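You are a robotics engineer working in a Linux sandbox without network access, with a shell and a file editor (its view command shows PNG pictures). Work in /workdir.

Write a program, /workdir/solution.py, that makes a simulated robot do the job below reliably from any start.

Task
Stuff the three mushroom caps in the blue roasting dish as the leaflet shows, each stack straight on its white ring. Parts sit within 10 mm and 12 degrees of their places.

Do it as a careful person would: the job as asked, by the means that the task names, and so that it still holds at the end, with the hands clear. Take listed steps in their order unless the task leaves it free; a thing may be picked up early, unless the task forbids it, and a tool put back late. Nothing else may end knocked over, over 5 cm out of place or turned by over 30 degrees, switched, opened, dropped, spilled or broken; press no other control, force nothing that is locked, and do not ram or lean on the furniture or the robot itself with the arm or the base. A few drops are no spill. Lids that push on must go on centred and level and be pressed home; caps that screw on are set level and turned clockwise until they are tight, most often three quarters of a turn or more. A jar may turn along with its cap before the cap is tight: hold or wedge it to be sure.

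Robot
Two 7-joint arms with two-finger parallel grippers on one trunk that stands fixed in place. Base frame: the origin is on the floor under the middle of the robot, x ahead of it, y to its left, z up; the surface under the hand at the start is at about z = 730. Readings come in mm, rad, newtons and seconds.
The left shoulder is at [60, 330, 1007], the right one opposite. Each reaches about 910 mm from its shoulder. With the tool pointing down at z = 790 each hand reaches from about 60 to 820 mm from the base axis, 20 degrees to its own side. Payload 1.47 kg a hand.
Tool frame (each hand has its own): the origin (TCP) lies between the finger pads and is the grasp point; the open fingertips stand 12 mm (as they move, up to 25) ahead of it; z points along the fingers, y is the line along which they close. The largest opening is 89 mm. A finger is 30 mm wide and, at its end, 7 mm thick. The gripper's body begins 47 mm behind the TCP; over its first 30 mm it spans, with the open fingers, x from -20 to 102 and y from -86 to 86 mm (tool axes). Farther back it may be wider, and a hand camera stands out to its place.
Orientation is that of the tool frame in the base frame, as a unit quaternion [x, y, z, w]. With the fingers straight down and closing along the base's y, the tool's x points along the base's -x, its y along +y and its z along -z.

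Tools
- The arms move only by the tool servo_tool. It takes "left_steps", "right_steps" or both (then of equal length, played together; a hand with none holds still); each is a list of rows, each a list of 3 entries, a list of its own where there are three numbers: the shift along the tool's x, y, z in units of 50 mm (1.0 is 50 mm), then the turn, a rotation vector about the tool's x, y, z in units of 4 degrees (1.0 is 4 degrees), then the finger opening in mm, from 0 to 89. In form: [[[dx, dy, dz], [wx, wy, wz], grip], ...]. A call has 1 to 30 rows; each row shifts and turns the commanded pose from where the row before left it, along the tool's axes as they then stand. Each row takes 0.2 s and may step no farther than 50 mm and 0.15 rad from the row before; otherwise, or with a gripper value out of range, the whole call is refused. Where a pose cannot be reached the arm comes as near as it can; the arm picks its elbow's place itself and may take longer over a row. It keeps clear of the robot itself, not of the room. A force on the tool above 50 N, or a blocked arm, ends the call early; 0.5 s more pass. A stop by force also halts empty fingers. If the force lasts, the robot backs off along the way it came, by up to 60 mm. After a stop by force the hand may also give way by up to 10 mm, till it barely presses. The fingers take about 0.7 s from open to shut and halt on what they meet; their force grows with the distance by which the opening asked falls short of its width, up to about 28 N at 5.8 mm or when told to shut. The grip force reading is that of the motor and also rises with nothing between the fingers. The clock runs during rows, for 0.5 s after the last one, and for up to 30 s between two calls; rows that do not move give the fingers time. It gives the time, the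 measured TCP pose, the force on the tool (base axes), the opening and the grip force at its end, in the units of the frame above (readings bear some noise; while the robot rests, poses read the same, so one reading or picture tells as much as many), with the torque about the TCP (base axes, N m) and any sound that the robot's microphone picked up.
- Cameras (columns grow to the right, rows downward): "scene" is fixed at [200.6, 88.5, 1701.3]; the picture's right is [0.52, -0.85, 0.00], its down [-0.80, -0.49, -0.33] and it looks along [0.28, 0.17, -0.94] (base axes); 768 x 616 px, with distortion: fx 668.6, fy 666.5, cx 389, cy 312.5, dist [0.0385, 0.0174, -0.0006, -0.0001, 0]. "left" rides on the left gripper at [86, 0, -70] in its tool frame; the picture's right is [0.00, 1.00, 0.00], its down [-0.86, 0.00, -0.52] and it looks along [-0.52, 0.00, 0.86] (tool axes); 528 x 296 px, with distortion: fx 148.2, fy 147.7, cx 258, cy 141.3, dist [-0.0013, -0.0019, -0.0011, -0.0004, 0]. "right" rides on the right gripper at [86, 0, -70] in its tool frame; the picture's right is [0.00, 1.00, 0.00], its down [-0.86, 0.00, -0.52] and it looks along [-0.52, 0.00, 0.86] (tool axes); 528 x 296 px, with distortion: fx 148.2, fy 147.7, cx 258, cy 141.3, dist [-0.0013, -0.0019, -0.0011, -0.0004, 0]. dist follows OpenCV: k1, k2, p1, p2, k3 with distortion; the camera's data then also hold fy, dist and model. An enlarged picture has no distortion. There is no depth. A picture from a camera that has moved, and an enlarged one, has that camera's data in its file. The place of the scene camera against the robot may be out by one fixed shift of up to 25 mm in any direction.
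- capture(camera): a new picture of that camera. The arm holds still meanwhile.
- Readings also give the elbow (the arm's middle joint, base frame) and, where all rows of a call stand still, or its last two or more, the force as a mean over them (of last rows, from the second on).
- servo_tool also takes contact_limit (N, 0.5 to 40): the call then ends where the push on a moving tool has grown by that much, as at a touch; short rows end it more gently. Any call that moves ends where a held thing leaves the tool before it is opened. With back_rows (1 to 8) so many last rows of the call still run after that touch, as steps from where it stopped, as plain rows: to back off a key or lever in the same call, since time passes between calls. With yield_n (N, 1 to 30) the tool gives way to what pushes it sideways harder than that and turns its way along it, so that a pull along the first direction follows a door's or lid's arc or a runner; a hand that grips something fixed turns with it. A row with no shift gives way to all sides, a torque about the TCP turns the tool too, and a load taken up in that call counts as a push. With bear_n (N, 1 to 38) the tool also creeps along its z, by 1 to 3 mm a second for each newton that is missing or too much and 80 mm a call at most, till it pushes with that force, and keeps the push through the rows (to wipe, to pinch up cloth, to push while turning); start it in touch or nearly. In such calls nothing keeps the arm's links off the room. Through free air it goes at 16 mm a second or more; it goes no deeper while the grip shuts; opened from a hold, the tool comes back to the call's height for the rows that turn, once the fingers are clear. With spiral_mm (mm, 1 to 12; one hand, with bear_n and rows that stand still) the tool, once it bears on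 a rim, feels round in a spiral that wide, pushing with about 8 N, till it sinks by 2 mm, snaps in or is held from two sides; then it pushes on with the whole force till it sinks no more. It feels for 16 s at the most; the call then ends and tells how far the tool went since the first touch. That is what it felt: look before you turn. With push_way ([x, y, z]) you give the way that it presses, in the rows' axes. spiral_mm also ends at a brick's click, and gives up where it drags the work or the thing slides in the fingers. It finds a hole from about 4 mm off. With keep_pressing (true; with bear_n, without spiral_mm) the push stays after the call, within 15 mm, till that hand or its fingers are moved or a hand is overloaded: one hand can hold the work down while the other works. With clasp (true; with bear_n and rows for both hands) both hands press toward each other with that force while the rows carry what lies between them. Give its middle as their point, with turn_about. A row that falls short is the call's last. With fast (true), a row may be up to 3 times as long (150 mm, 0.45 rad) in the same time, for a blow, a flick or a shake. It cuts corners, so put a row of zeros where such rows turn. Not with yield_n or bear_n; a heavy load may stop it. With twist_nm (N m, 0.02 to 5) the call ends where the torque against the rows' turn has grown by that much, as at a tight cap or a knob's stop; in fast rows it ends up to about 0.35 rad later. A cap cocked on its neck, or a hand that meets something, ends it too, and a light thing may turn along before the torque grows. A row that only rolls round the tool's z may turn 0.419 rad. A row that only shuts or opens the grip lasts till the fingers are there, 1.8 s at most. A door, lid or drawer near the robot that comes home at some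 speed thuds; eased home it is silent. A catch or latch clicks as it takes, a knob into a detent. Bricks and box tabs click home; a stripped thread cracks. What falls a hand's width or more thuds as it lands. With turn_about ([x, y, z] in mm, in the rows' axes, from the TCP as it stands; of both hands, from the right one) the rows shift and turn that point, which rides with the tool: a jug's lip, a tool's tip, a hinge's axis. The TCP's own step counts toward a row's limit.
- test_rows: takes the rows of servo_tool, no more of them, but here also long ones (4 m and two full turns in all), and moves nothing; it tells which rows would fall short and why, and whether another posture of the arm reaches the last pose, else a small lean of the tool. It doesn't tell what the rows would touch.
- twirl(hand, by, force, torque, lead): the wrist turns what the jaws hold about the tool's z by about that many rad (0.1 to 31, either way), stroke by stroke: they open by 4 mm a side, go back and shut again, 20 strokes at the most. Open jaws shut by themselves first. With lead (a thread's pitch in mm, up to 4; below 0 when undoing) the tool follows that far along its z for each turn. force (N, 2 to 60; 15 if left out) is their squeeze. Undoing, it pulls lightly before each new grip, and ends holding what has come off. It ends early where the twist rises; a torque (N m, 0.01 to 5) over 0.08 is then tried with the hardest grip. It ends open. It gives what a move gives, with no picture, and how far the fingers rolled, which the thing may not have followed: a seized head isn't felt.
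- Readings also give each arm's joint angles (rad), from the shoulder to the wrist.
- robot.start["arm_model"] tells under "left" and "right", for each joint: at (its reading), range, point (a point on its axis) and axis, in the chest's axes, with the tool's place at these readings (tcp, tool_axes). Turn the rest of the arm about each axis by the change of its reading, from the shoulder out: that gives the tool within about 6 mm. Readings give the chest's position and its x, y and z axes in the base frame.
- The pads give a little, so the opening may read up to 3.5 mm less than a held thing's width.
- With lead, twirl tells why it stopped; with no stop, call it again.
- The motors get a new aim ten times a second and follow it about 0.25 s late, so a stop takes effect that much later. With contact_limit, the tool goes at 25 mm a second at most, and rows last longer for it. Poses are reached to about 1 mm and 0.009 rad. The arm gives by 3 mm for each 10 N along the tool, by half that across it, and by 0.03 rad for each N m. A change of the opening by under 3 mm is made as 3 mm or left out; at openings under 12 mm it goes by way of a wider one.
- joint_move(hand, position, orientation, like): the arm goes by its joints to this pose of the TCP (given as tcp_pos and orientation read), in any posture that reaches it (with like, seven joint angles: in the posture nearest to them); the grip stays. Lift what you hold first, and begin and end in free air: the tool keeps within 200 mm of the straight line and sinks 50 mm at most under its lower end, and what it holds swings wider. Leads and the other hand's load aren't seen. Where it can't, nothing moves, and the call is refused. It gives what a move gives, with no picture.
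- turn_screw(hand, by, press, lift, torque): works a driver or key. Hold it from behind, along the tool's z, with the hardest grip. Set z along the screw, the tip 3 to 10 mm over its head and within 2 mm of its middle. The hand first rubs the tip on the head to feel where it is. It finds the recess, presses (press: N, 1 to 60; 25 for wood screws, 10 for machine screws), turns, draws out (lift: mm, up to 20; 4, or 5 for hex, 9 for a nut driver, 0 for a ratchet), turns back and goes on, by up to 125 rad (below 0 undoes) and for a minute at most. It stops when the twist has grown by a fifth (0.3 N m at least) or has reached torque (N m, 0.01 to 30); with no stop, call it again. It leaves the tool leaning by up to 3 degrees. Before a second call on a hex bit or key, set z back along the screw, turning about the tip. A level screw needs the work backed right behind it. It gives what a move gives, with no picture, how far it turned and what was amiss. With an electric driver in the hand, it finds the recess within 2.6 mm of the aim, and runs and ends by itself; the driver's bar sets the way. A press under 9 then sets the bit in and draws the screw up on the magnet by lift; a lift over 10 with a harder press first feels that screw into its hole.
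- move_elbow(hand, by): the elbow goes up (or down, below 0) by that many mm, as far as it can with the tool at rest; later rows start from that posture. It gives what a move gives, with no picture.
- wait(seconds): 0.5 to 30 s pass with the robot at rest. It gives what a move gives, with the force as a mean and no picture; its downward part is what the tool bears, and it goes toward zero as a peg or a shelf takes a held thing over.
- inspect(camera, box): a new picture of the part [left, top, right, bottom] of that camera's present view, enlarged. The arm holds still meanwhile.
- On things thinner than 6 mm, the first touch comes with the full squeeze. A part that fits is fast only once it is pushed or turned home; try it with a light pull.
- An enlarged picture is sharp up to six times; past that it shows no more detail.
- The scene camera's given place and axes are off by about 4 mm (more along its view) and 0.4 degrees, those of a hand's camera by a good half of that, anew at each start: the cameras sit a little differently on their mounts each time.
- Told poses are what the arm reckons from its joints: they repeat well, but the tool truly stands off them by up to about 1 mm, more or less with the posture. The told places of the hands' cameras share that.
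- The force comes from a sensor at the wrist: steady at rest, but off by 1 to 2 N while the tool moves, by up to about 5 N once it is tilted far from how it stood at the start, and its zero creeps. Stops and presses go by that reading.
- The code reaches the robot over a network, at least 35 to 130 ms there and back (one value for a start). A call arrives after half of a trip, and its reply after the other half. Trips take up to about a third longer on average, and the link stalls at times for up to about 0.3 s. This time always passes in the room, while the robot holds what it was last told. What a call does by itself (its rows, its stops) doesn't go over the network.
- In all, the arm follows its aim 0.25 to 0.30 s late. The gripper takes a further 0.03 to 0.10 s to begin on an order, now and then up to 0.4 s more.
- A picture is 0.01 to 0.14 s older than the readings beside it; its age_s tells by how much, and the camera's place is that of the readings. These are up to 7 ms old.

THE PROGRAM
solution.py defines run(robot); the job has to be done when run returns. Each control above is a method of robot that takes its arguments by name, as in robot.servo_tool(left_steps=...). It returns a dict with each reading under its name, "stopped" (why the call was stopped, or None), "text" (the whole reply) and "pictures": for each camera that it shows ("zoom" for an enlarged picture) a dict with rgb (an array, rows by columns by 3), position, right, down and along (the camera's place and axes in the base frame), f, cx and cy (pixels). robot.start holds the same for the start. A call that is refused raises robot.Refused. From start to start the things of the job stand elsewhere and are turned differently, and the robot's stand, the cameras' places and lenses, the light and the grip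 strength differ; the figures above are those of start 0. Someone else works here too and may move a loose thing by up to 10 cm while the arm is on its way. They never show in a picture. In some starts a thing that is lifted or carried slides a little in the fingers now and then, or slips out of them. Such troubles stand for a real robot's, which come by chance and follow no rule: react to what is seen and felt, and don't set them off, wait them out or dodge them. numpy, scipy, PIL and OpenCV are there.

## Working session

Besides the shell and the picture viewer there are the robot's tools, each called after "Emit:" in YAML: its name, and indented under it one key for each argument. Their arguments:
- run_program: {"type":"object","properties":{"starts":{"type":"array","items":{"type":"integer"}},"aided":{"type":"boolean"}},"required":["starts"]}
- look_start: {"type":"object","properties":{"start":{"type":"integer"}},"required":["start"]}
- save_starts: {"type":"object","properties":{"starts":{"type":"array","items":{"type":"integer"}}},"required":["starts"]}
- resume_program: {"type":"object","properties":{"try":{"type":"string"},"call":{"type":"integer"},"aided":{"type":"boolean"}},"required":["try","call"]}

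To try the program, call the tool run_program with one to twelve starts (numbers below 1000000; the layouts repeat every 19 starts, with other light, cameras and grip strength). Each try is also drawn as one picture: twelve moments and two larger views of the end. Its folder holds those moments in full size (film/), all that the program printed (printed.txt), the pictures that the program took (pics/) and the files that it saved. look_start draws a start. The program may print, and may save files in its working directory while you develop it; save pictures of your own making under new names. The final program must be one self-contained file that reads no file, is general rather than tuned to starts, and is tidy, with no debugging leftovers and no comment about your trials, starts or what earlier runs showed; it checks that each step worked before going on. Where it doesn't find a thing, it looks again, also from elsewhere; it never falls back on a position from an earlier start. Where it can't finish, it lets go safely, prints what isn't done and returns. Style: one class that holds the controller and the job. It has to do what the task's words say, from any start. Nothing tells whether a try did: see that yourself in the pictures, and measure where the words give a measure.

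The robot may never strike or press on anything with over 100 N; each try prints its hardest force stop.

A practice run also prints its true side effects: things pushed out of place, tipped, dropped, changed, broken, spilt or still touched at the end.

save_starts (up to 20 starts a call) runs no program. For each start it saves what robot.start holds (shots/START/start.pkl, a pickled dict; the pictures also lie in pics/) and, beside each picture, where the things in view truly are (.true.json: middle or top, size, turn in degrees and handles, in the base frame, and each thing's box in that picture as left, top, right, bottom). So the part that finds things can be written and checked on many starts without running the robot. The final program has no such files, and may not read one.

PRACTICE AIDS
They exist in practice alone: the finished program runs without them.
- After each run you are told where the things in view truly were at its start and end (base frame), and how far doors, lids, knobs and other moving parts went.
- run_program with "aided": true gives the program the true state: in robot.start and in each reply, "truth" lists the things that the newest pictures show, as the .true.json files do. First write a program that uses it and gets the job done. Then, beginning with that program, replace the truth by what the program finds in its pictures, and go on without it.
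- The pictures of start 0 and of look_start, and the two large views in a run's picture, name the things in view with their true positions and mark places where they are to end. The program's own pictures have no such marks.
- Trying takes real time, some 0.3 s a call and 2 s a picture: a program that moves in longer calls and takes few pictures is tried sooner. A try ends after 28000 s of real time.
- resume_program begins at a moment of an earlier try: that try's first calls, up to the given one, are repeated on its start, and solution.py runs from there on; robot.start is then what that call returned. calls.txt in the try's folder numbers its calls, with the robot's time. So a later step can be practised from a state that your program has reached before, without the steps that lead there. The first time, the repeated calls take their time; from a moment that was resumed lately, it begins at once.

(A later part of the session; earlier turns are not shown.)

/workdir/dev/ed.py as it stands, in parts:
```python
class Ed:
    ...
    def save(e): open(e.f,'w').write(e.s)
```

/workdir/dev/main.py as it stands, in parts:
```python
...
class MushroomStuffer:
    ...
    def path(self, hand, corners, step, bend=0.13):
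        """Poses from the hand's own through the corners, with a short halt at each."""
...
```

Emit:
resume_program:
  try: "033_start268"
  call: 197
  aided: true

```text
start 268: the program crashed; ended at 226 s after 2 calls; force stops 0; side effects: stuff cap0 is still touched; picture: runs/035_start268/film.png
truly, at the start (base frame, mm): roasting dish middle [579.0, 31.0, 741.0], turned -88.0 degrees; mushroom cap middle [420.0, 105.0, 745.0], turned 90.0 degrees; lamb patty middle [414.0, -299.0, 745.0], turned 27.0 degrees; tomato slice middle [324.0, 208.0, 736.0], turned 90.0 degrees; goat cheese round middle [317.0, -145.0, 748.0], turned 90.0 degrees; mushroom cap middle [420.0, -17.0, 745.0], turned 140.0 degrees; lamb patty middle [529.0, -281.0, 747.0], turned -142.0 degrees; tomato slice middle [287.0, 120.0, 746.0], turned -73.0 degrees; goat cheese round middle [317.0, -211.0, 748.0], turned 90.0 degrees; mushroom cap middle [420.0, -139.0, 745.0], turned -170.0 degrees; lamb patty middle [705.0, -274.0, 739.0], turned -156.0 degrees; tomato slice middle [317.0, -66.0, 746.0], turned 140.0 degrees; goat cheese round middle [317.0, -277.0, 748.0], turned 90.0 degrees; lamb skewer middle [544.0, 287.0, 829.0], turned 90.0 degrees; lamb skewer middle [608.0, 288.0, 829.0], turned 137.0 degrees; lamb skewer middle [539.0, 351.0, 829.0], turned -176.0 degrees
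truly, at the end (base frame, mm): roasting dish middle [579.0, 31.0, 741.0], turned -88.0 degrees; mushroom cap middle [420.0, 18.0, 745.0], turned 99.0 degrees; lamb patty middle [414.0, -299.0, 745.0], turned 27.0 degrees; tomato slice middle [324.0, 208.0, 736.0], turned 90.0 degrees; goat cheese round middle [317.0, -145.0, 748.0], turned 90.0 degrees; mushroom cap middle [584.0, -78.0, 751.0], turned -140.0 degrees; lamb patty middle [529.0, -281.0, 747.0], turned -142.0 degrees; tomato slice middle [287.0, 120.0, 746.0], turned -73.0 degrees; goat cheese round middle [317.0, -211.0, 748.0], turned 90.0 degrees; mushroom cap middle [581.0, 30.0, 750.0], turned -171.0 degrees; lamb patty middle [705.0, -274.0, 739.0], turned -156.0 degrees; tomato slice middle [317.0, -66.0, 746.0], turned 140.0 degrees; goat cheese round middle [317.0, -277.0, 748.0], turned 90.0 degrees; topping board middle [317.0, -85.0, 735.0], turned -90.0 degrees; lamb skewer middle [544.0, 287.0, 829.0], turned 90.0 degrees; mixing wheel middle [342.0, -575.0, 754.0], turned 90.0 degrees
Traceback (most recent call last):
  File "solution.py", line 1201, in run
    s = Dev(spy); spy.job = s; s.hand = 'left'; s.level = 0; s.opening['left'] = 8
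  File "solution.py", line 1124, in __init__
    super().__init__(robot)
    ~~~~~~~~~~~~~~~~^^^^^^^
  File "solution.py", line 100, in __init__
    self.mounts = {hand: self.told_mount(hand) for hand in SIDES}
                         ~~~~~~~~~~~~~~~^^^^^^
  File "solution.py", line 247, in told_mount
    mount = self.make_view(self.robot.start["pictures"][hand])
                           ~~~~~~~~~~~~~~~~~~~~~~~~~~~~^^^^^^
KeyError: 'left'
```

```bash
cd /workdir/dev; (head -6 exp_cap.py; tail -n +6 exp_rim.py) > /tmp/e.py; cp /tmp/e.py exp_rim.py; cut -c1-120 exp_rim.py | head -9; cat main.py wrap.py exp_rim.py > ../solution.py; python3 -m py_compile ../solution.py
```

```text
def run(robot):
    spy = Spy(robot); spy.start = dict(robot.start); P = {}
    for h in SIDES: r = robot.capture(camera=h); P[h] = r['pictures'][h]; spy.start.update(r)
    spy.start['pictures'] = P; spy.start['arm_model'] = {'left': {'at': [1.32837, -0.54978, -1.065, 2.25689, -0.50841, 1
    s = Dev(spy); spy.job = s; s.hand = 'left'; s.level = 0; s.opening['left'] = 8
    s.mount_errors = {'left': np.array([0.2, 0.2, 0.2]), 'right': np.array([4.3, 0.2, -0.8])}
    for seat, c, n in zip(s.seats, ([583.9, -75.1, 737.], [579.9, 31.5, 737], [576.2, 136.9, 737]), (1, 1, 0)):
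```

Emit:
resume_program:
  try: "033_start268"
  call: 197
  aided: true

```text
start 268: the program ran to its end; ended at 336 s after 101 calls; force stops 0; side effects: none; picture: runs/036_start268/film.png
truly, at the start (base frame, mm): roasting dish middle [579.0, 31.0, 741.0], turned -88.0 degrees; mushroom cap middle [420.0, 105.0, 745.0], turned 90.0 degrees; lamb patty middle [414.0, -299.0, 745.0], turned 27.0 degrees; tomato slice middle [324.0, 208.0, 736.0], turned 90.0 degrees; goat cheese round middle [317.0, -145.0, 748.0], turned 90.0 degrees; mushroom cap middle [420.0, -17.0, 745.0], turned 140.0 degrees; lamb patty middle [529.0, -281.0, 747.0], turned -142.0 degrees; tomato slice middle [287.0, 120.0, 746.0], turned -73.0 degrees; goat cheese round middle [317.0, -211.0, 748.0], turned 90.0 degrees; mushroom cap middle [420.0, -139.0, 745.0], turned -170.0 degrees; lamb patty middle [705.0, -274.0, 739.0], turned -156.0 degrees; tomato slice middle [317.0, -66.0, 746.0], turned 140.0 degrees; goat cheese round middle [317.0, -277.0, 748.0], turned 90.0 degrees; lamb skewer middle [544.0, 287.0, 829.0], turned 90.0 degrees; lamb skewer middle [608.0, 288.0, 829.0], turned 137.0 degrees; lamb skewer middle [539.0, 351.0, 829.0], turned -176.0 degrees
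truly, at the end (base frame, mm): roasting dish middle [579.0, 31.0, 741.0], turned -88.0 degrees; mushroom cap middle [579.0, 138.0, 751.0], turned -162.0 degrees; lamb patty middle [414.0, -299.0, 745.0], turned 27.0 degrees; tomato slice middle [324.0, 208.0, 736.0], turned 90.0 degrees; goat cheese round middle [317.0, -145.0, 748.0], turned 90.0 degrees; mushroom cap middle [584.0, -78.0, 751.0], turned -140.0 degrees; lamb patty middle [529.0, -281.0, 747.0], turned -142.0 degrees; tomato slice middle [287.0, 120.0, 746.0], turned -73.0 degrees; goat cheese round middle [317.0, -211.0, 748.0], turned 90.0 degrees; mushroom cap middle [581.0, 30.0, 750.0], turned -171.0 degrees; lamb patty middle [705.0, -274.0, 739.0], turned -156.0 degrees; tomato slice middle [317.0, -66.0, 746.0], turned 140.0 degrees; goat cheese round middle [317.0, -277.0, 748.0], turned 90.0 degrees; mixing wheel middle [342.0, -575.0, 754.0], turned 90.0 degrees; spout cap middle [342.0, -490.0, 748.0], turned 90.0 degrees; drying board middle [387.0, -530.0, 739.0], turned -90.0 degrees
```

```bash
cd /workdir; cut -c1-190 runs/036_start268/log.txt
```

```text
   2  227.7 fit check_hold cap 1 q 0.23 [413.9 104.1 792.9] tilt 6 from guess [-6.2 -0.5  3.5] err [-5.1 85.1  7.9] tt 0 
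   6  232.3 jaws 8 10.0 force 4.33
   6  232.3 HOLD False True
   6  232.3 > put_back 
  13  241.2 < put_back None cpu 0.1 
  13  241.2 > stack_one cap [420.2 104.3 746.1] -> [576.2 136.9 737. ]
  23  247.5   fit locate cap 3 q 0.23 [435.8  84.2 780.7] tilt 41 from guess [ 15.6 -20.1  34.6] err [15.8 65.2 35.7] tt 0 
  23  247.5   fit locate cap 3 q 0.37 [430.   31.4 775.9] tilt 50 from guess [ -5.8 -52.8  -4.8] err [10.  12.4 30.9] tt 0 
  23  247.5 < stack_one False cpu 0.8 
  23  247.5 again False
  23  247.5 > survey 
  52  280.2 < survey True cpu 7.0 [('tomato', [315.0, -67.0, 746.0], 1.0), ('tomato', [287.0, 119.0, 746.0], 0.99), ('cheese', [317.0, -211.0, 747.0], 0.94), ('cheese', [317.0, -145.0, 747.0
  52  280.2 > stack_one cap [417.   15.  741.7] -> [576.2 136.9 737. ]
  61  290.9   fit locate cap 3 q 0.65 [419.8  19.3 745.7] tilt 1 from guess [2.8 4.3 4.1] err [-0.2  0.3  0.7] tt 0 
  61  290.9   > pick 
  65  295.0     fit pick cap 1 q 0.70 [420.6  19.4 745.9] tilt 0 from guess [0.7 0.  0. ] err [0.6 0.4 0.9] tt 0 
  72  304.8     jaws 9 12.0 force 6.68
  74  307.0     fit check_hold cap 1 q 0.73 [423.9  22.5 783.2] tilt 1 from guess [ 3.5  3.4 -5. ] err [ 4.9  2.5 -5.8] tt 0 
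  74  307.0   < pick ('left', 'cost 2.5', array([  0. , -43.5,  28.6]), array([-0., -0., -1.]), 'yaw 40') cpu 0.3 
  74  307.0   > deliver 
  77  310.8     fit seat_shift ring 1 q 0.57 [576.4 137.2 737. ] tilt 0 from guess [0.2 0.3 0. ] err [1.1 1.2 0. ] tt 0 
  78  310.8     fit check_hold cap 1 q 0.59 [464.2 134.7 796.6] tilt 1 from guess [-2.8  1.  -2.9] err [-2.8  0.7 -3.4] tt 1 
  82  318.1     STOP left stopped in row 8 (left hand): the force on the tool changed by as much as was asked; the commanded pose now li [552.1 106.2 778.6]
  86  322.7   < deliver True cpu 0.4 
  86  322.7   > read_seat (array([576.2, 136.9, 737. ]), [], True)
  96  328.2     fit read_seat cap 3 q 0.72 [578.8 138.7 750.9] tilt 1 from guess [2.6 1.8 0.4] err [-0.2  0.7 -0.1] tt 0 
  96  328.2   < read_seat True cpu 0.4 
  96  328.2 < stack_one True cpu 2.9 
```

```bash
cd /workdir; cp dev/main.py solution.py; python3 -m py_compile solution.py; grep -n "truth\|open(\|pickle" solution.py; awk 'length>120' solution.py | wc -l; md5sum solution.py
```

```text
0
0f01976a1307d32346470586c3ad2aa8  solution.py
```

Emit:
run_program:
  starts: [304,305,306,307,308,309,310,311,312,313]

```text
start 304: the program ran to its end; ended at 678 s after 649 calls; force stops 0; side effects: none; picture: runs/037_start304/film.png
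truly, at the start (base frame, mm): roasting dish middle [638.0, 213.0, 741.0], turned -93.0 degrees; mushroom cap middle [485.0, 366.0, 745.0], turned 91.0 degrees; lamb patty middle [464.0, -47.0, 747.0], turned 89.0 degrees; tomato slice middle [404.0, 467.0, 736.0], turned -14.0 degrees; goat cheese round middle [324.0, 52.0, 746.0], turned -164.0 degrees; mushroom cap middle [479.0, 202.0, 745.0], turned 126.0 degrees; lamb patty middle [547.0, -80.0, 747.0], turned 8.0 degrees; tomato slice middle [326.0, 220.0, 745.0], turned 149.0 degrees; goat cheese round middle [332.0, -21.0, 748.0], turned -51.0 degrees; mushroom cap middle [469.0, 58.0, 745.0], turned -175.0 degrees; lamb patty middle [645.0, -40.0, 747.0], turned -46.0 degrees; tomato slice middle [367.0, 134.0, 746.0], turned 140.0 degrees; goat cheese round middle [399.0, -100.0, 748.0], turned 163.0 degrees; lamb skewer middle [594.0, 487.0, 829.0], turned 90.0 degrees; lamb skewer middle [658.0, 488.0, 829.0], turned 137.0 degrees; patty board middle [547.0, -48.0, 734.0], turned -91.0 degrees
truly, at the end (base frame, mm): roasting dish middle [638.0, 213.0, 741.0], turned -93.0 degrees; mushroom cap middle [633.0, 105.0, 750.0], turned 10.0 degrees; lamb patty middle [645.0, 319.0, 758.0], turned 140.0 degrees; tomato slice middle [645.0, 321.0, 774.0], turned -44.0 degrees; goat cheese round middle [637.0, 213.0, 788.0], turned -166.0 degrees; mushroom cap middle [645.0, 319.0, 750.0], turned 86.0 degrees; lamb patty middle [632.0, 106.0, 758.0], turned 99.0 degrees; tomato slice middle [632.0, 105.0, 774.0], turned -179.0 degrees; goat cheese round middle [632.0, 106.0, 788.0], turned 28.0 degrees; mushroom cap middle [640.0, 212.0, 750.0], turned -156.0 degrees; lamb patty middle [640.0, 212.0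, 758.0], turned 44.0 degrees; tomato slice middle [640.0, 213.0, 774.0], turned 160.0 degrees; goat cheese round middle [643.0, 321.0, 788.0], turned -107.0 degrees; mixing wheel middle [392.0, -375.0, 754.0], turned 90.0 degrees; lamb skewer middle [589.0, 551.0, 829.0], turned -176.0 degrees; lamb skewer middle [591.0, 614.0, 829.0], turned -82.0 degrees

start 305: the program ran to its end; ended at 817 s after 695 calls; force stops 0; side effects: none; picture: runs/037_start305/film.png
truly, at the start (base frame, mm): roasting dish middle [695.0, 112.0, 741.0], turned -93.0 degrees; mushroom cap middle [544.0, 244.0, 745.0], turned 97.0 degrees; lamb patty middle [493.0, -162.0, 747.0], turned -76.0 degrees; tomato slice middle [417.0, 200.0, 746.0], turned 90.0 degrees; goat cheese round middle [383.0, -17.0, 748.0], turned 108.0 degrees; mushroom cap middle [543.0, 103.0, 745.0], turned 161.0 degrees; lamb patty middle [606.0, -156.0, 747.0], turned 164.0 degrees; tomato slice middle [385.0, 68.0, 746.0], turned 63.0 degrees; goat cheese round middle [373.0, -106.0, 746.0], turned -119.0 degrees; mushroom cap middle [520.0, -39.0, 745.0], turned -170.0 degrees; lamb patty middle [708.0, -188.0, 747.0], turned 39.0 degrees; tomato slice middle [506.0, 368.0, 736.0], turned 176.0 degrees; goat cheese round middle [364.0, -177.0, 743.0], turned -76.0 degrees; topping board middle [417.0, 15.0, 735.0], turned -90.0 degrees; patty board middle [606.0, -156.0, 734.0], turned -86.0 degrees; shaker lid middle [527.0, -382.0, 766.0], turned 90.0 degrees
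truly, at the end (base frame, mm): roasting dish middle [695.0, 112.0, 741.0], turned -93.0 degrees; mushroom cap middle [699.0, 221.0, 750.0], turned 96.0 degrees; lamb patty middle [699.0, 220.0, 758.0], turned -16.0 degrees; tomato slice middle [699.0, 220.0, 774.0], turned 80.0 degrees; goat cheese round middle [694.0, 112.0, 788.0], turned -172.0 degrees; mushroom cap middle [692.0, 5.0, 750.0], turned -117.0 degrees; lamb patty middle [697.0, 111.0, 758.0], turned -155.0 degrees; tomato slice middle [695.0, 112.0, 774.0], turned 82.0 degrees; goat cheese round middle [700.0, 220.0, 788.0], turned -152.0 degrees; mushroom cap middle [697.0, 112.0, 750.0], turned -56.0 degrees; lamb patty middle [692.0, 6.0, 758.0], turned 39.0 degrees; tomato slice middle [691.0, 6.0, 774.0], turned 175.0 degrees; goat cheese round middle [690.0, 5.0, 788.0], turned 114.0 degrees; mixing wheel middle [442.0, -475.0, 754.0], turned 90.0 degrees; spout cap middle [442.0, -390.0, 748.0], turned 90.0 degrees; drying board middle [487.0, -430.0, 739.0], turned -90.0 degrees

start 306: the program ran to its end; ended at 786 s after 685 calls; force stops 0; side effects: none; picture: runs/037_start306/film.png
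truly, at the start (base frame, mm): roasting dish middle [579.0, 31.0, 741.0], turned -88.0 degrees; mushroom cap middle [420.0, 105.0, 745.0], turned 90.0 degrees; lamb patty middle [414.0, -299.0, 745.0], turned 27.0 degrees; tomato slice middle [324.0, 208.0, 736.0], turned 90.0 degrees; goat cheese round middle [317.0, -145.0, 748.0], turned 90.0 degrees; mushroom cap middle [420.0, -17.0, 745.0], turned 140.0 degrees; lamb patty middle [529.0, -281.0, 747.0], turned -142.0 degrees; tomato slice middle [287.0, 120.0, 746.0], turned -73.0 degrees; goat cheese round middle [317.0, -211.0, 748.0], turned 90.0 degrees; mushroom cap middle [420.0, -139.0, 745.0], turned -170.0 degrees; lamb patty middle [705.0, -274.0, 739.0], turned -156.0 degrees; tomato slice middle [317.0, -66.0, 746.0], turned 140.0 degrees; goat cheese round middle [317.0, -277.0, 748.0], turned 90.0 degrees; lamb skewer middle [544.0, 287.0, 829.0], turned 90.0 degrees; lamb skewer middle [608.0, 288.0, 829.0], turned 137.0 degrees; lamb skewer middle [539.0, 351.0, 829.0], turned -176.0 degrees
truly, at the end (base frame, mm): roasting dish middle [579.0, 31.0, 741.0], turned -88.0 degrees; mushroom cap middle [576.0, 140.0, 750.0], turned -162.0 degrees; lamb patty middle [584.0, 31.0, 759.0], turned -82.0 degrees; tomato slice middle [577.0, 140.0, 774.0], turned 60.0 degrees; goat cheese round middle [577.0, 140.0, 788.0], turned 130.0 degrees; mushroom cap middle [585.0, -77.0, 751.0], turned -130.0 degrees; lamb patty middle [584.0, -77.0, 759.0], turned 117.0 degrees; tomato slice middle [583.0, 33.0, 774.0], turned -53.0 degrees; goat cheese round middle [582.0, -75.0, 788.0], turned 41.0 degrees; mushroom cap middle [582.0, 33.0, 751.0], turned 69.0 degrees; lamb patty middle [577.0,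 139.0, 758.0], turned -175.0 degrees; tomato slice middle [585.0, -76.0, 774.0], turned 50.0 degrees; goat cheese round middle [581.0, 33.0, 788.0], turned 60.0 degrees; mixing wheel middle [342.0, -575.0, 754.0], turned 90.0 degrees; spout cap middle [342.0, -490.0, 748.0], turned 90.0 degrees; drying board middle [387.0, -530.0, 739.0], turned -90.0 degrees

start 307: the program ran to its end; ended at 1224 s after 1117 calls; force stops 0; side effects: none; picture: runs/037_start307/film.png
truly, at the start (base frame, mm): roasting dish middle [581.0, 154.0, 741.0], turned -93.0 degrees; mushroom cap middle [420.0, 255.0, 745.0], turned 90.0 degrees; lamb patty middle [417.0, -93.0, 747.0], turned 90.0 degrees; tomato slice middle [296.0, 312.0, 741.0], turned 60.0 degrees; goat cheese round middle [413.0, -158.0, 738.0], turned -93.0 degrees; mushroom cap middle [420.0, 133.0, 745.0], turned 140.0 degrees; lamb patty middle [501.0, -138.0, 747.0], turned -1.0 degrees; tomato slice middle [303.0, 188.0, 746.0], turned 95.0 degrees; goat cheese round middle [317.0, -61.0, 748.0], turned 90.0 degrees; mushroom cap middle [420.0, 11.0, 745.0], turned -170.0 degrees; lamb patty middle [602.0, -134.0, 747.0], turned -177.0 degrees; tomato slice middle [295.0, 99.0, 746.0], turned -180.0 degrees; goat cheese round middle [270.0, -157.0, 745.0], turned -164.0 degrees; patty board middle [500.0, -93.0, 734.0], turned -90.0 degrees; shaker lid middle [427.0, -332.0, 766.0], turned 90.0 degrees; topping board middle [317.0, 65.0, 735.0], turned -90.0 degrees
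truly, at the end (base frame, mm): roasting dish middle [581.0, 154.0, 741.0], turned -93.0 degrees; mushroom cap middle [575.0, 46.0, 750.0], turned 61.0 degrees; lamb patty middle [573.0, 45.0, 758.0], turned -9.0 degrees; tomato slice middle [573.0, 46.0, 774.0], turned -20.0 degrees; goat cheese round middle [569.0, 47.0, 788.0], turned -157.0 degrees; mushroom cap middle [582.0, 153.0, 750.0], turned 150.0 degrees; lamb patty middle [582.0, 153.0, 758.0], turned 23.0 degrees; tomato slice middle [582.0, 154.0, 774.0], turned 135.0 degrees; goat cheese round middle [581.0, 154.0, 788.0], turned 170.0 degrees; mushroom cap middle [587.0, 263.0, 750.0], turned -71.0 degrees; lamb patty middle [587.0, 262.0, 758.0], turned 146.0 degrees; tomato slice middle [588.0, 261.0, 774.0], turned -139.0 degrees; goat cheese round middle [589.0, 261.0, 788.0], turned -6.0 degrees; mixing wheel middle [342.0, -425.0, 754.0], turned 90.0 degrees; lamb skewer middle [541.0, 563.0, 829.0], turned -82.0 degrees; lamb skewer middle [539.0, 501.0, 829.0], turned -176.0 degrees

start 308: the program ran to its end; ended at 712 s after 655 calls; force stops 0; side effects: none; picture: runs/037_start308/film.png
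truly, at the start (base frame, mm): roasting dish middle [691.0, 136.0, 741.0], turned -90.0 degrees; mushroom cap middle [559.0, 310.0, 745.0], turned 96.0 degrees; lamb patty middle [510.0, -149.0, 745.0], turned 172.0 degrees; tomato slice middle [417.0, 250.0, 746.0], turned 90.0 degrees; goat cheese round middle [417.0, 5.0, 748.0], turned 90.0 degrees; mushroom cap middle [533.0, 144.0, 745.0], turned 147.0 degrees; lamb patty middle [600.0, -93.0, 747.0], turned 160.0 degrees; tomato slice middle [453.0, 382.0, 736.0], turned 170.0 degrees; goat cheese round middle [417.0, -61.0, 748.0], turned 90.0 degrees; mushroom cap middle [543.0, 14.0, 745.0], turned 177.0 degrees; lamb patty middle [765.0, -121.0, 739.0], turned 168.0 degrees; tomato slice middle [417.0, 84.0, 746.0], turned 140.0 degrees; goat cheese round middle [388.0, -143.0, 748.0], turned 70.0 degrees; lamb skewer middle [644.0, 437.0, 829.0], turned 90.0 degrees; lamb skewer middle [639.0, 501.0, 829.0], turned -176.0 degrees; lamb skewer middle [708.0, 438.0, 829.0], turned 137.0 degrees
truly, at the end (base frame, mm): roasting dish middle [691.0, 136.0, 741.0], turned -90.0 degrees; mushroom cap middle [692.0, 138.0, 750.0], turned 27.0 degrees; lamb patty middle [690.0, 242.0, 758.0], turned -98.0 degrees; tomato slice middle [689.0, 242.0, 774.0], turned 110.0 degrees; goat cheese round middle [690.0, 137.0, 788.0], turned 151.0 degrees; mushroom cap middle [694.0, 28.0, 751.0], turned -154.0 degrees; lamb patty middle [692.0, 139.0, 758.0], turned -140.0 degrees; tomato slice middle [692.0, 31.0, 774.0], turned 180.0 degrees; goat cheese round middle [688.0, 242.0, 788.0], turned 170.0 degrees; mushroom cap middle [691.0, 241.0, 750.0], turned -163.0 degrees; lamb patty middle [695.0, 30.0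, 759.0], turned 169.0 degrees; tomato slice middle [692.0, 137.0, 774.0], turned 170.0 degrees; goat cheese round middle [692.0, 31.0, 788.0], turned 30.0 degrees; mixing wheel middle [442.0, -425.0, 754.0], turned 90.0 degrees; spout cap middle [442.0, -340.0, 748.0], turned 90.0 degrees; sealing ring middle [527.0, -425.0, 750.0], turned 90.0 degrees

start 309: the program ran to its end; ended at 976 s after 861 calls; force stops 0; side effects: none; picture: runs/037_start309/film.png
truly, at the start (base frame, mm): roasting dish middle [533.0, 56.0, 741.0], turned -95.0 degrees; mushroom cap middle [383.0, 203.0, 745.0], turned 79.0 degrees; lamb patty middle [393.0, -198.0, 747.0], turned 88.0 degrees; tomato slice middle [270.0, 182.0, 746.0], turned 30.0 degrees; goat cheese round middle [267.0, -95.0, 748.0], turned 90.0 degrees; mushroom cap middle [371.0, 62.0, 745.0], turned 153.0 degrees; lamb patty middle [476.0, -201.0, 747.0], turned 158.0 degrees; tomato slice middle [224.0, 92.0, 744.0], turned 175.0 degrees; goat cheese round middle [252.0, -160.0, 748.0], turned 8.0 degrees; mushroom cap middle [370.0, -89.0, 745.0], turned -170.0 degrees; lamb patty middle [559.0, -203.0, 747.0], turned -132.0 degrees; tomato slice middle [267.0, -16.0, 746.0], turned 140.0 degrees; goat cheese round middle [267.0, -227.0, 748.0], turned 90.0 degrees; lamb skewer middle [558.0, 337.0, 829.0], turned 137.0 degrees; lamb skewer middle [494.0, 337.0, 829.0], turned 90.0 degrees; lamb skewer middle [555.0, 399.0, 829.0], turned -129.0 degrees
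truly, at the end (base frame, mm): roasting dish middle [533.0, 56.0, 741.0], turned -95.0 degrees; mushroom cap middle [542.0, 164.0, 750.0], turned 149.0 degrees; lamb patty middle [521.0, -50.0, 758.0], turned 78.0 degrees; tomato slice middle [541.0, 163.0, 774.0], turned 59.0 degrees; goat cheese round middle [539.0, 163.0, 788.0], turned 178.0 degrees; mushroom cap middle [532.0, 54.0, 750.0], turned -146.0 degrees; lamb patty middle [532.0, 53.0, 758.0], turned 147.0 degrees; tomato slice middle [531.0, 55.0, 774.0], turned -15.0 degrees; goat cheese round middle [530.0, 55.0, 788.0], turned 74.0 degrees; mushroom cap middle [522.0, -50.0, 750.0], turned 60.0 degrees; lamb patty middle [541.0, 165.0, 758.0], turned -143.0 degrees; tomato slice middle [523.0, -49.0, 774.0], turned -127.0 degrees; goat cheese round middle [524.0, -51.0, 788.0], turned 61.0 degrees; mixing wheel middle [292.0, -525.0, 754.0], turned 90.0 degrees; sealing ring middle [377.0, -525.0, 750.0], turned 90.0 degrees; spout cap middle [292.0, -440.0, 748.0], turned 90.0 degrees

start 310: the program ran to its end; ended at 827 s after 708 calls; force stops 0; side effects: none; picture: runs/037_start310/film.png
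truly, at the start (base frame, mm): roasting dish middle [729.0, 204.0, 741.0], turned -88.0 degrees; mushroom cap middle [570.0, 305.0, 745.0], turned 90.0 degrees; lamb patty middle [580.0, -61.0, 747.0], turned 91.0 degrees; tomato slice middle [507.0, 477.0, 736.0], turned 69.0 degrees; goat cheese round middle [467.0, 55.0, 748.0], turned 90.0 degrees; mushroom cap middle [570.0, 183.0, 745.0], turned 140.0 degrees; lamb patty middle [663.0, -60.0, 747.0], turned 161.0 degrees; tomato slice middle [467.0, 217.0, 746.0], turned 115.0 degrees; goat cheese round middle [438.0, -17.0, 748.0], turned 1.0 degrees; mushroom cap middle [585.0, 57.0, 745.0], turned -174.0 degrees; lamb patty middle [782.0, -98.0, 747.0], turned -7.0 degrees; tomato slice middle [467.0, 134.0, 746.0], turned 140.0 degrees; goat cheese round middle [440.0, -94.0, 748.0], turned -159.0 degrees; patty board middle [663.0, -60.0, 734.0], turned -89.0 degrees; shaker lid middle [577.0, -282.0, 766.0], turned 90.0 degrees; spout cap middle [492.0, -290.0, 748.0], turned 90.0 degrees
truly, at the end (base frame, mm): roasting dish middle [729.0, 204.0, 741.0], turned -88.0 degrees; mushroom cap middle [731.0, 206.0, 750.0], turned 18.0 degrees; lamb patty middle [727.0, 312.0, 758.0], turned -159.0 degrees; tomato slice middle [726.0, 311.0, 774.0], turned 180.0 degrees; goat cheese round middle [731.0, 203.0, 788.0], turned 110.0 degrees; mushroom cap middle [728.0, 312.0, 750.0], turned 77.0 degrees; lamb patty middle [732.0, 205.0, 758.0], turned 172.0 degrees; tomato slice middle [730.0, 205.0, 774.0], turned 116.0 degrees; goat cheese round middle [733.0, 98.0, 788.0], turned 61.0 degrees; mushroom cap middle [734.0, 98.0, 750.0], turned -100.0 degrees; lamb patty middle [735.0, 97.0, 758.0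], turned -108.0 degrees; tomato slice middle [733.0, 98.0, 774.0], turned 119.0 degrees; goat cheese round middle [726.0, 312.0, 788.0], turned -68.0 degrees; mixing wheel middle [492.0, -375.0, 754.0], turned 90.0 degrees

start 311: the program ran to its end; ended at 845 s after 757 calls; force stops 0; side effects: none; picture: runs/037_start311/film.png
truly, at the start (base frame, mm): roasting dish middle [651.0, 135.0, 741.0], turned -87.0 degrees; mushroom cap middle [474.0, 327.0, 745.0], turned 86.0 degrees; lamb patty middle [465.0, -144.0, 747.0], turned 61.0 degrees; tomato slice middle [359.0, 363.0, 736.0], turned 140.0 degrees; goat cheese round middle [348.0, -10.0, 748.0], turned -157.0 degrees; mushroom cap middle [477.0, 165.0, 745.0], turned 143.0 degrees; lamb patty middle [559.0, -96.0, 747.0], turned 161.0 degrees; tomato slice middle [367.0, 167.0, 746.0], turned 115.0 degrees; goat cheese round middle [367.0, -74.0, 748.0], turned 1.0 degrees; mushroom cap middle [498.0, 29.0, 745.0], turned -176.0 degrees; lamb patty middle [667.0, -148.0, 745.0], turned 174.0 degrees; tomato slice middle [326.0, 71.0, 745.0], turned 95.0 degrees; goat cheese round middle [332.0, -148.0, 748.0], turned -40.0 degrees; shaker lid middle [477.0, -332.0, 766.0], turned 90.0 degrees; patty board middle [559.0, -96.0, 734.0], turned -89.0 degrees; spout cap middle [392.0, -340.0, 748.0], turned 90.0 degrees
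truly, at the end (base frame, mm): roasting dish middle [651.0, 135.0, 741.0], turned -87.0 degrees; mushroom cap middle [647.0, 241.0, 750.0], turned 127.0 degrees; lamb patty middle [653.0, 136.0, 758.0], turned 142.0 degrees; tomato slice middle [649.0, 243.0, 774.0], turned 90.0 degrees; goat cheese round middle [644.0, 241.0, 788.0], turned -69.0 degrees; mushroom cap middle [653.0, 136.0, 750.0], turned 124.0 degrees; lamb patty middle [649.0, 241.0, 758.0], turned -159.0 degrees; tomato slice middle [656.0, 29.0, 774.0], turned 135.0 degrees; goat cheese round middle [653.0, 136.0, 788.0], turned 131.0 degrees; mushroom cap middle [658.0, 28.0, 750.0], turned -106.0 degrees; lamb patty middle [658.0, 28.0, 758.0], turned 83.0 degrees; tomato slice middle [652.0, 137.0, 774.0], turned 96.0 degrees; goat cheese round middle [654.0, 29.0, 788.0], turned -160.0 degrees; mixing wheel middle [392.0, -425.0, 754.0], turned 90.0 degrees; sealing ring middle [477.0, -425.0, 750.0], turned 90.0 degrees; spout cap middle [392.0, -340.0, 748.0], turned 90.0 degrees

start 312: the program ran to its end; ended at 746 s after 671 calls; force stops 0; side effects: none; picture: runs/037_start312/film.png
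truly, at the start (base frame, mm): roasting dish middle [691.0, 110.0, 741.0], turned -96.0 degrees; mushroom cap middle [528.0, 267.0, 745.0], turned 87.0 degrees; lamb patty middle [515.0, -198.0, 747.0], turned 9.0 degrees; tomato slice middle [382.0, 184.0, 746.0], turned -160.0 degrees; goat cheese round middle [417.0, -45.0, 748.0], turned 90.0 degrees; mushroom cap middle [524.0, 127.0, 745.0], turned 140.0 degrees; lamb patty middle [607.0, -211.0, 745.0], turned -22.0 degrees; tomato slice middle [498.0, 414.0, 736.0], turned 132.0 degrees; goat cheese round middle [417.0, -111.0, 748.0], turned 90.0 degrees; mushroom cap middle [520.0, -32.0, 745.0], turned 174.0 degrees; lamb patty middle [738.0, -213.0, 744.0], turned 33.0 degrees; tomato slice middle [417.0, 34.0, 746.0], turned 140.0 degrees; goat cheese round middle [417.0, -177.0, 748.0], turned 90.0 degrees; spout cap middle [442.0, -390.0, 748.0], turned 90.0 degrees; shaker lid middle [527.0, -382.0, 766.0], turned 90.0 degrees; topping board middle [417.0, 15.0, 735.0], turned -90.0 degrees
truly, at the end (base frame, mm): roasting dish middle [691.0, 110.0, 741.0], turned -96.0 degrees; mushroom cap middle [704.0, 216.0, 750.0], turned 64.0 degrees; lamb patty middle [704.0, 216.0, 758.0], turned 89.0 degrees; tomato slice middle [692.0, 109.0, 774.0], turned -148.0 degrees; goat cheese round middle [702.0, 214.0, 788.0], turned 160.0 degrees; mushroom cap middle [691.0, 111.0, 750.0], turned 168.0 degrees; lamb patty middle [682.0, 3.0, 759.0], turned -124.0 degrees; tomato slice middle [703.0, 215.0, 774.0], turned 152.0 degrees; goat cheese round middle [690.0, 108.0, 788.0], turned 171.0 degrees; mushroom cap middle [682.0, 3.0, 751.0], turned -65.0 degrees; lamb patty middle [692.0, 109.0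, 758.0], turned -27.0 degrees; tomato slice middle [681.0, 2.0, 774.0], turned 170.0 degrees; goat cheese round middle [680.0, 3.0, 788.0], turned 20.0 degrees; mixing wheel middle [442.0, -475.0, 754.0], turned 90.0 degrees; spout cap middle [442.0, -390.0, 748.0], turned 90.0 degrees; drying board middle [487.0, -430.0, 739.0], turned -90.0 degrees

start 313: the program ran to its end; ended at 749 s after 668 calls; force stops 0; side effects: none; picture: runs/037_start313/film.png
truly, at the start (base frame, mm): roasting dish middle [726.0, 97.0, 741.0], turned -94.0 degrees; mushroom cap middle [580.0, 169.0, 745.0], turned 81.0 degrees; lamb patty middle [550.0, -219.0, 747.0], turned -105.0 degrees; tomato slice middle [421.0, 187.0, 744.0], turned 134.0 degrees; goat cheese round middle [467.0, -95.0, 748.0], turned 90.0 degrees; mushroom cap middle [570.0, 33.0, 745.0], turned 140.0 degrees; lamb patty middle [650.0, -193.0, 747.0], turned 160.0 degrees; tomato slice middle [467.0, 67.0, 746.0], turned 115.0 degrees; goat cheese round middle [467.0, -161.0, 748.0], turned 90.0 degrees; mushroom cap middle [570.0, -89.0, 745.0], turned -170.0 degrees; lamb patty middle [741.0, -244.0, 746.0], turned -79.0 degrees; tomato slice middle [467.0, -16.0, 746.0], turned 140.0 degrees; goat cheese round middle [466.0, -240.0, 748.0], turned 65.0 degrees; topping board middle [467.0, -35.0, 735.0], turned -90.0 degrees; lamb skewer middle [694.0, 337.0, 829.0], turned 90.0 degrees; spout cap middle [492.0, -440.0, 748.0], turned 90.0 degrees
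truly, at the end (base frame, mm): roasting dish middle [726.0, 97.0, 741.0], turned -94.0 degrees; mushroom cap middle [721.0, -10.0, 750.0], turned 103.0 degrees; lamb patty middle [736.0, 201.0, 758.0], turned -125.0 degrees; tomato slice middle [736.0, 203.0, 774.0], turned 75.0 degrees; goat cheese round middle [726.0, 97.0, 788.0], turned 170.0 degrees; mushroom cap middle [734.0, 202.0, 750.0], turned 149.0 degrees; lamb patty middle [728.0, 97.0, 759.0], turned 169.0 degrees; tomato slice middle [727.0, 97.0, 774.0], turned 65.0 degrees; goat cheese round middle [737.0, 204.0, 788.0], turned 120.0 degrees; mushroom cap middle [729.0, 95.0, 751.0], turned -119.0 degrees; lamb patty middle [723.0, -10.0, 758.0], turned -161.0 degrees; tomato slice middle [721.0, -10.0, 774.0], turned -150.0 degrees; goat cheese round middle [718.0, -10.0, 788.0], turned 54.0 degrees; mixing wheel middle [492.0, -525.0, 754.0], turned 90.0 degrees; spout cap middle [492.0, -440.0, 748.0], turned 90.0 degrees; drying board middle [537.0, -480.0, 739.0], turned -90.0 degrees
```

```bash
cd /workdir; cat > dev/measure.py <<'E'
import numpy as np, sys
def report(R):
    for s,(dish,parts) in R.items():
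        a=np.radians(dish[2]); rings=[np.array(dish[:2])+i*106*np.array([np.cos(a),np.sin(a)]) for i in(-1,0,1)]
        P=np.array(parts,float).reshape(3,4,3); worst=0; ok=True
        for k in range(4):
            d=np.array([[np.linalg.norm(P[j,k,:2]-r) for r in rings] for j in range(3)])
            ok&=sorted(d.argmin(1))==[0,1,2]; worst=max(worst,d.min(1).max())
            ok&=bool((abs(P[:,k,2]-[750.5,758.5,774,788][k])<=1).all())
        print(s,'layers ok' if ok else 'BAD','worst offset %.1f'%worst)
E
python3 - <<'E'
import sys; sys.path.insert(0,'dev')
from measure import report
report({
304:((638,213,-93),[633,105,750,645,319,758,645,321,774,637,213,788,645,319,750,632,106,758,632,105,774,632,106,788,640,212,750,640,212,758,640,213,774,643,321,788]),
305:((695,112,-93),[699,221,750,699,220,758,699,220,774,694,112,788,692,5,750,697,111,758,695,112,774,700,220,788,697,112,750,692,6,758,691,6,774,690,5,788]),
306:((579,31,-88),[576,140,750,584,31,759,577,140,774,577,140,788,585,-77,751,584,-77,759,583,33,774,582,-75,788,582,33,751,577,139,758,585,-76,774,581,33,788]),
307:((581,154,-93),[575,46,750,573,45,758,573,46,774,569,47,788,582,153,750,582,153,758,582,154,774,581,154,788,587,263,750,587,262,758,588,261,774,589,261,788]),
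308:((691,136,-90),[692,138,750,690,242,758,689,242,774,690,137,788,694,28,751,692,139,758,692,31,774,688,242,788,691,241,750,695,30,759,692,137,774,692,31,788]),
309:((533,56,-95),[542,164,750,521,-50,758,541,163,774,539,163,788,532,54,750,532,53,758,531,55,774,530,55,788,522,-50,750,541,165,758,523,-49,774,524,-51,788]),
310:((729,204,-88),[731,206,750,727,312,758,726,311,774,731,203,788,728,312,750,732,205,758,730,205,774,733,98,788,734,98,750,735,97,758,733,98,774,726,312,788]),
311:((651,135,-87),[647,241,750,653,136,758,649,243,774,644,241,788,653,136,750,649,241,758,656,29,774,653,136,788,658,28,750,658,28,758,652,137,774,654,29,788]),
312:((691,110,-96),[704,216,750,704,216,758,692,109,774,702,214,788,691,111,750,682,3,759,703,215,774,690,108,788,682,3,751,692,109,758,681,2,774,680,3,788]),
313:((726,97,-94),[721,-10,750,736,201,758,736,203,774,726,97,788,734,202,750,728,97,759,727,97,774,737,204,788,729,95,751,723,-10,758,721,-10,774,718,-10,788]),
})
E
for r in runs/037_*; do echo $r surveys $(( $(ls $r/pics/*_scene.png | wc -l) - 1 )) printed: $(cat $r/printed.txt); done; cut -d' ' -f4- runs/037_start307/calls.txt | sort | uniq -c; ls runs/037_start307/film; python3 -c "
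from PIL import Image; print(Image.open('runs/037_start307/film.png').size)"
```

```text
304 layers ok worst offset 2.6
305 layers ok worst offset 3.5
306 layers ok worst offset 5.0
307 layers ok worst offset 6.6
308 layers ok worst offset 4.0
309 layers ok worst offset 3.6
310 layers ok worst offset 3.4
311 layers ok worst offset 4.1
312 layers ok worst offset 2.8
313 layers ok worst offset 4.6
runs/037_start304 surveys 1 printed:
runs/037_start305 surveys 2 printed:
runs/037_start306 surveys 1 printed:
runs/037_start307 surveys 6 printed:
runs/037_start308 surveys 1 printed:
runs/037_start309 surveys 3 printed:
runs/037_start310 surveys 2 printed:
runs/037_start311 surveys 2 printed:
runs/037_start312 surveys 1 printed:
runs/037_start313 surveys 1 printed:
     80 capture
    205 inspect
     26 joint_move
    481 servo_tool
    228 test_rows
     97 wait
00_0s.png
01_43s.png
02_83s.png
03_133s.png
04_209s.png
05_330s.png
06_442s.png
07_602s.png
08_745s.png
09_873s.png
10_1020s.png
11_1224s.png
(1280, 1000)
```

View /workdir/runs/037_start307/film.png

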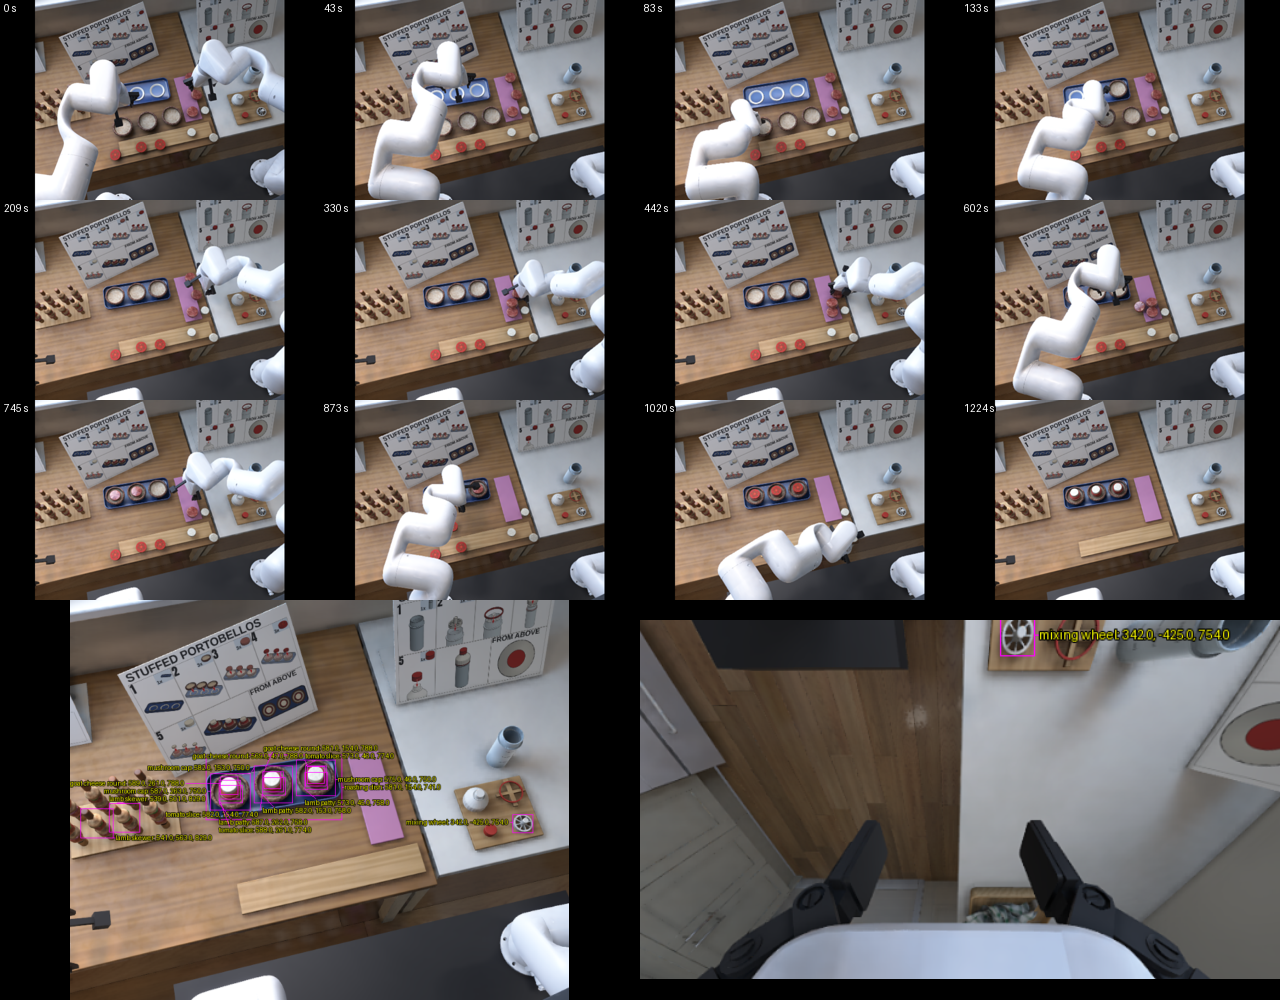

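```bash
cd /workdir; ls runs/037_start307/pics/*_scene.png; python3 - <<'E'
import glob,json,os
from PIL import Image, ImageDraw
fs=sorted(glob.glob('runs/037_start307/pics/*_scene.png'),key=lambda f:int(os.path.basename(f).split('_')[0]))
W=Image.new('RGB',(3*520,2*400))
for i,f in enumerate(fs[1:7]):
    m=Image.open(f).convert('RGB').crop((180,200,570,500)).resize((520,400)); ImageDraw.Draw(m).text((5,5),os.path.basename(f),fill=(255,255,0)); W.paste(m,((i%3)*520,(i//3)*400))
W.save('/tmp/s307.png')
fs=sorted(glob.glob('runs/037_start307/pics/*.png'),key=lambda f:int(os.path.basename(f).split('_')[0]))
print(' '.join(os.path.basename(f)[:-4] for f in fs[40:190]))
E
```

```text
runs/037_start307/pics/000_scene.png
runs/037_start307/pics/010_scene.png
runs/037_start307/pics/263_scene.png
runs/037_start307/pics/364_scene.png
runs/037_start307/pics/457_scene.png
runs/037_start307/pics/549_scene.png
runs/037_start307/pics/788_scene.png
163_zoom 167_zoom 170_zoom 173_zoom 176_zoom 179_zoom 184_zoom 194_zoom 198_left 199_zoom 212_zoom 215_zoom 218_zoom 227_zoom 230_zoom 233_zoom 237_zoom 247_zoom 253_right 254_zoom 263_scene 265_right 267_right 269_right 271_right 278_left 280_left 282_left 284_left 286_left 288_left 292_zoom 295_zoom 298_zoom 301_zoom 304_zoom 307_zoom 311_zoom 314_zoom 317_zoom 324_zoom 328_zoom 331_zoom 335_zoom 345_zoom 350_right 351_zoom 364_scene 366_right 368_right 370_right 372_right 379_left 381_left 383_left 385_left 387_left 389_left 392_zoom 395_zoom 398_zoom 402_zoom 405_zoom 408_zoom 411_zoom 414_zoom 417_zoom 425_zoom 428_zoom 431_zoom 435_zoom 445_zoom 448_zoom 457_scene 459_right 461_right 463_right 465_right 471_left 473_left 475_left 477_left 480_left 482_left 485_zoom 488_zoom 491_zoom 494_zoom 497_zoom 500_zoom 504_zoom 507_zoom 510_zoom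 517_zoom 520_zoom 523_zoom 528_zoom 537_zoom 540_zoom 549_scene 551_right 553_right 555_right 557_right 563_left 565_left 567_left 569_left 571_left 573_left 577_zoom 580_zoom 583_zoom 586_zoom 589_zoom 592_zoom 595_zoom 598_zoom 601_zoom 604_zoom 607_zoom 610_zoom 615_zoom 624_zoom 627_left 628_zoom 640_zoom 643_zoom 646_zoom 654_zoom 657_zoom 660_zoom 668_zoom 678_zoom 681_left 682_zoom 694_zoom 697_zoom 700_zoom 707_zoom 710_zoom 713_zoom 718_zoom 727_zoom 730_right 731_zoom 747_zoom 750_zoom 753_zoom 756_zoom
```

View /tmp/s307.png

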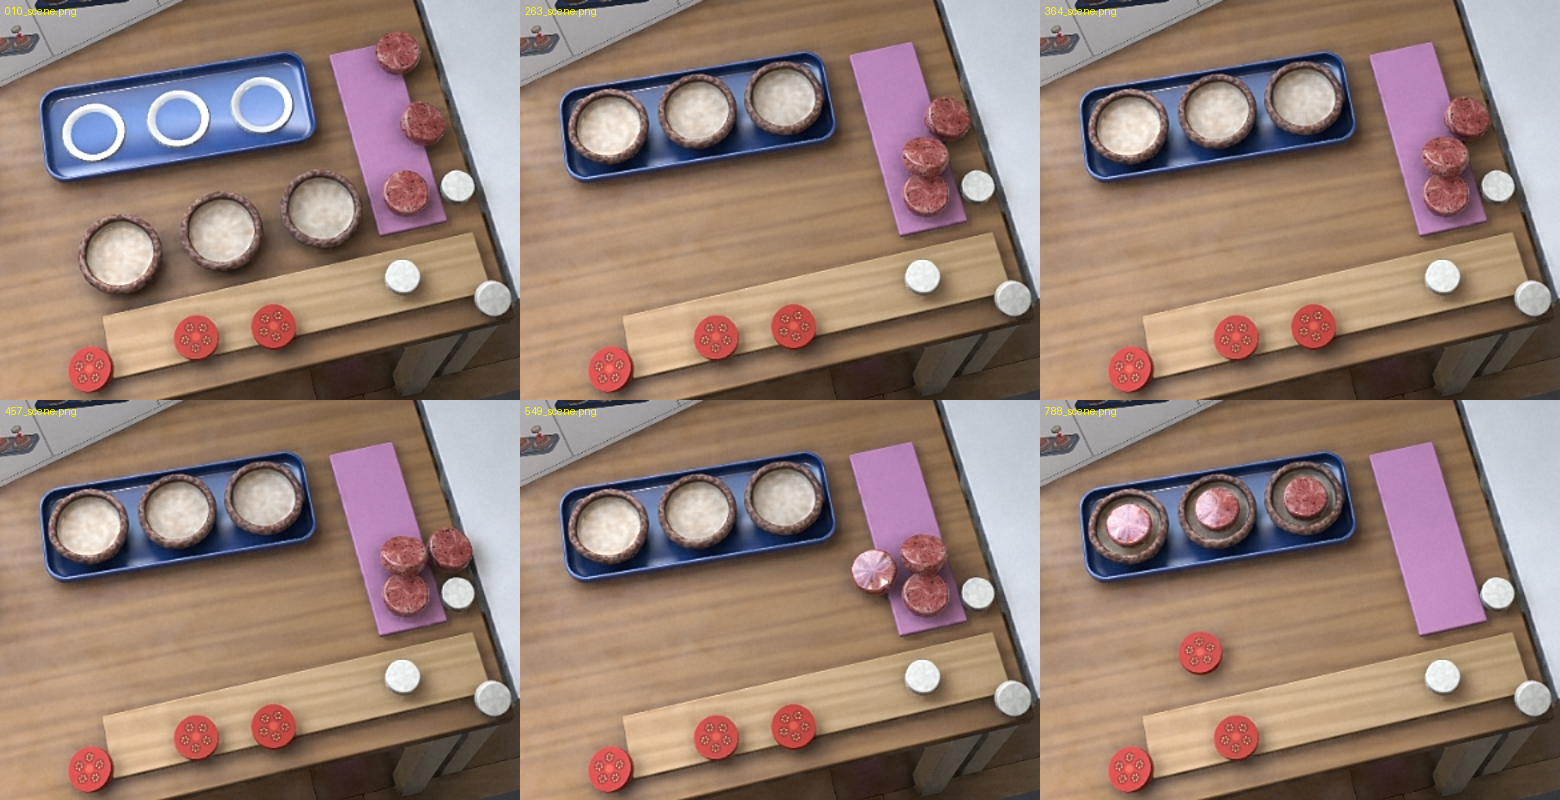

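```bash
cd /workdir; python3 - <<'E'
from PIL import Image, ImageDraw
names='237_zoom 247_zoom 253_right 254_zoom 335_zoom 345_zoom 350_right 351_zoom 431_zoom 435_zoom 445_zoom 448_zoom 523_zoom 528_zoom 537_zoom 540_zoom'.split()
W=Image.new('RGB',(4*440,4*247))
for i,n in enumerate(names):
    m=Image.open(f'runs/037_start307/pics/{n}.png').convert('RGB'); m.thumbnail((440,247)); ImageDraw.Draw(m).text((5,5),n,fill=(255,255,0)); W.paste(m,((i%4)*440,(i//4)*247))
W.save('/tmp/z307.png')
E
sed -n '244,263p;343,364p;443,457p;535,549p' runs/037_start307/calls.txt | tr '\n' ';'
```

```text
244 262.0 s joint_move;245 265.2 s servo_tool;246 265.3 s capture;247 266.1 s servo_tool;248 266.2 s capture;249 268.4 s servo_tool;250 268.5 s capture;251 269.3 s servo_tool;252 269.4 s capture;253 271.6 s servo_tool;254 271.7 s capture;255 272.6 s servo_tool;256 272.6 s capture;257 278.5 s test_rows;258 281.3 s servo_tool;259 281.4 s inspect;260 281.5 s test_rows;261 283.6 s servo_tool;262 283.6 s inspect;263 283.8 s test_rows;343 379.1 s capture;344 380.6 s servo_tool;345 380.6 s capture;346 381.5 s servo_tool;347 381.6 s capture;348 383.8 s servo_tool;349 383.9 s capture;350 385.5 s servo_tool;351 385.6 s capture;352 391.9 s test_rows;353 394.7 s servo_tool;354 394.8 s inspect;355 394.9 s test_rows;356 396.0 s servo_tool;357 396.1 s inspect;358 396.2 s test_rows;359 397.2 s servo_tool;360 397.3 s inspect;361 398.3 s test_rows;362 399.6 s servo_tool;363 399.6 s inspect;364 399.8 s test_rows;443 499.1 s inspect;444 499.3 s test_rows;445 500.5 s servo_tool;446 500.6 s inspect;447 500.7 s test_rows;448 501.7 s servo_tool;449 502.0 s inspect;450 503.0 s test_rows;451 504.4 s servo_tool;452 504.5 s inspect;453 504.6 s test_rows;454 506.4 s servo_tool;455 506.5 s inspect;456 506.7 s test_rows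;457 507.9 s servo_tool;535 607.7 s inspect;536 607.8 s test_rows;537 608.8 s servo_tool;538 608.9 s inspect;539 610.0 s test_rows;540 612.6 s servo_tool;541 612.7 s inspect;542 612.8 s test_rows;543 614.0 s servo_tool;544 614.0 s inspect;545 614.2 s test_rows;546 615.4 s servo_tool;547 615.6 s inspect;548 616.6 s test_rows;549 618.6 s servo_tool;
```

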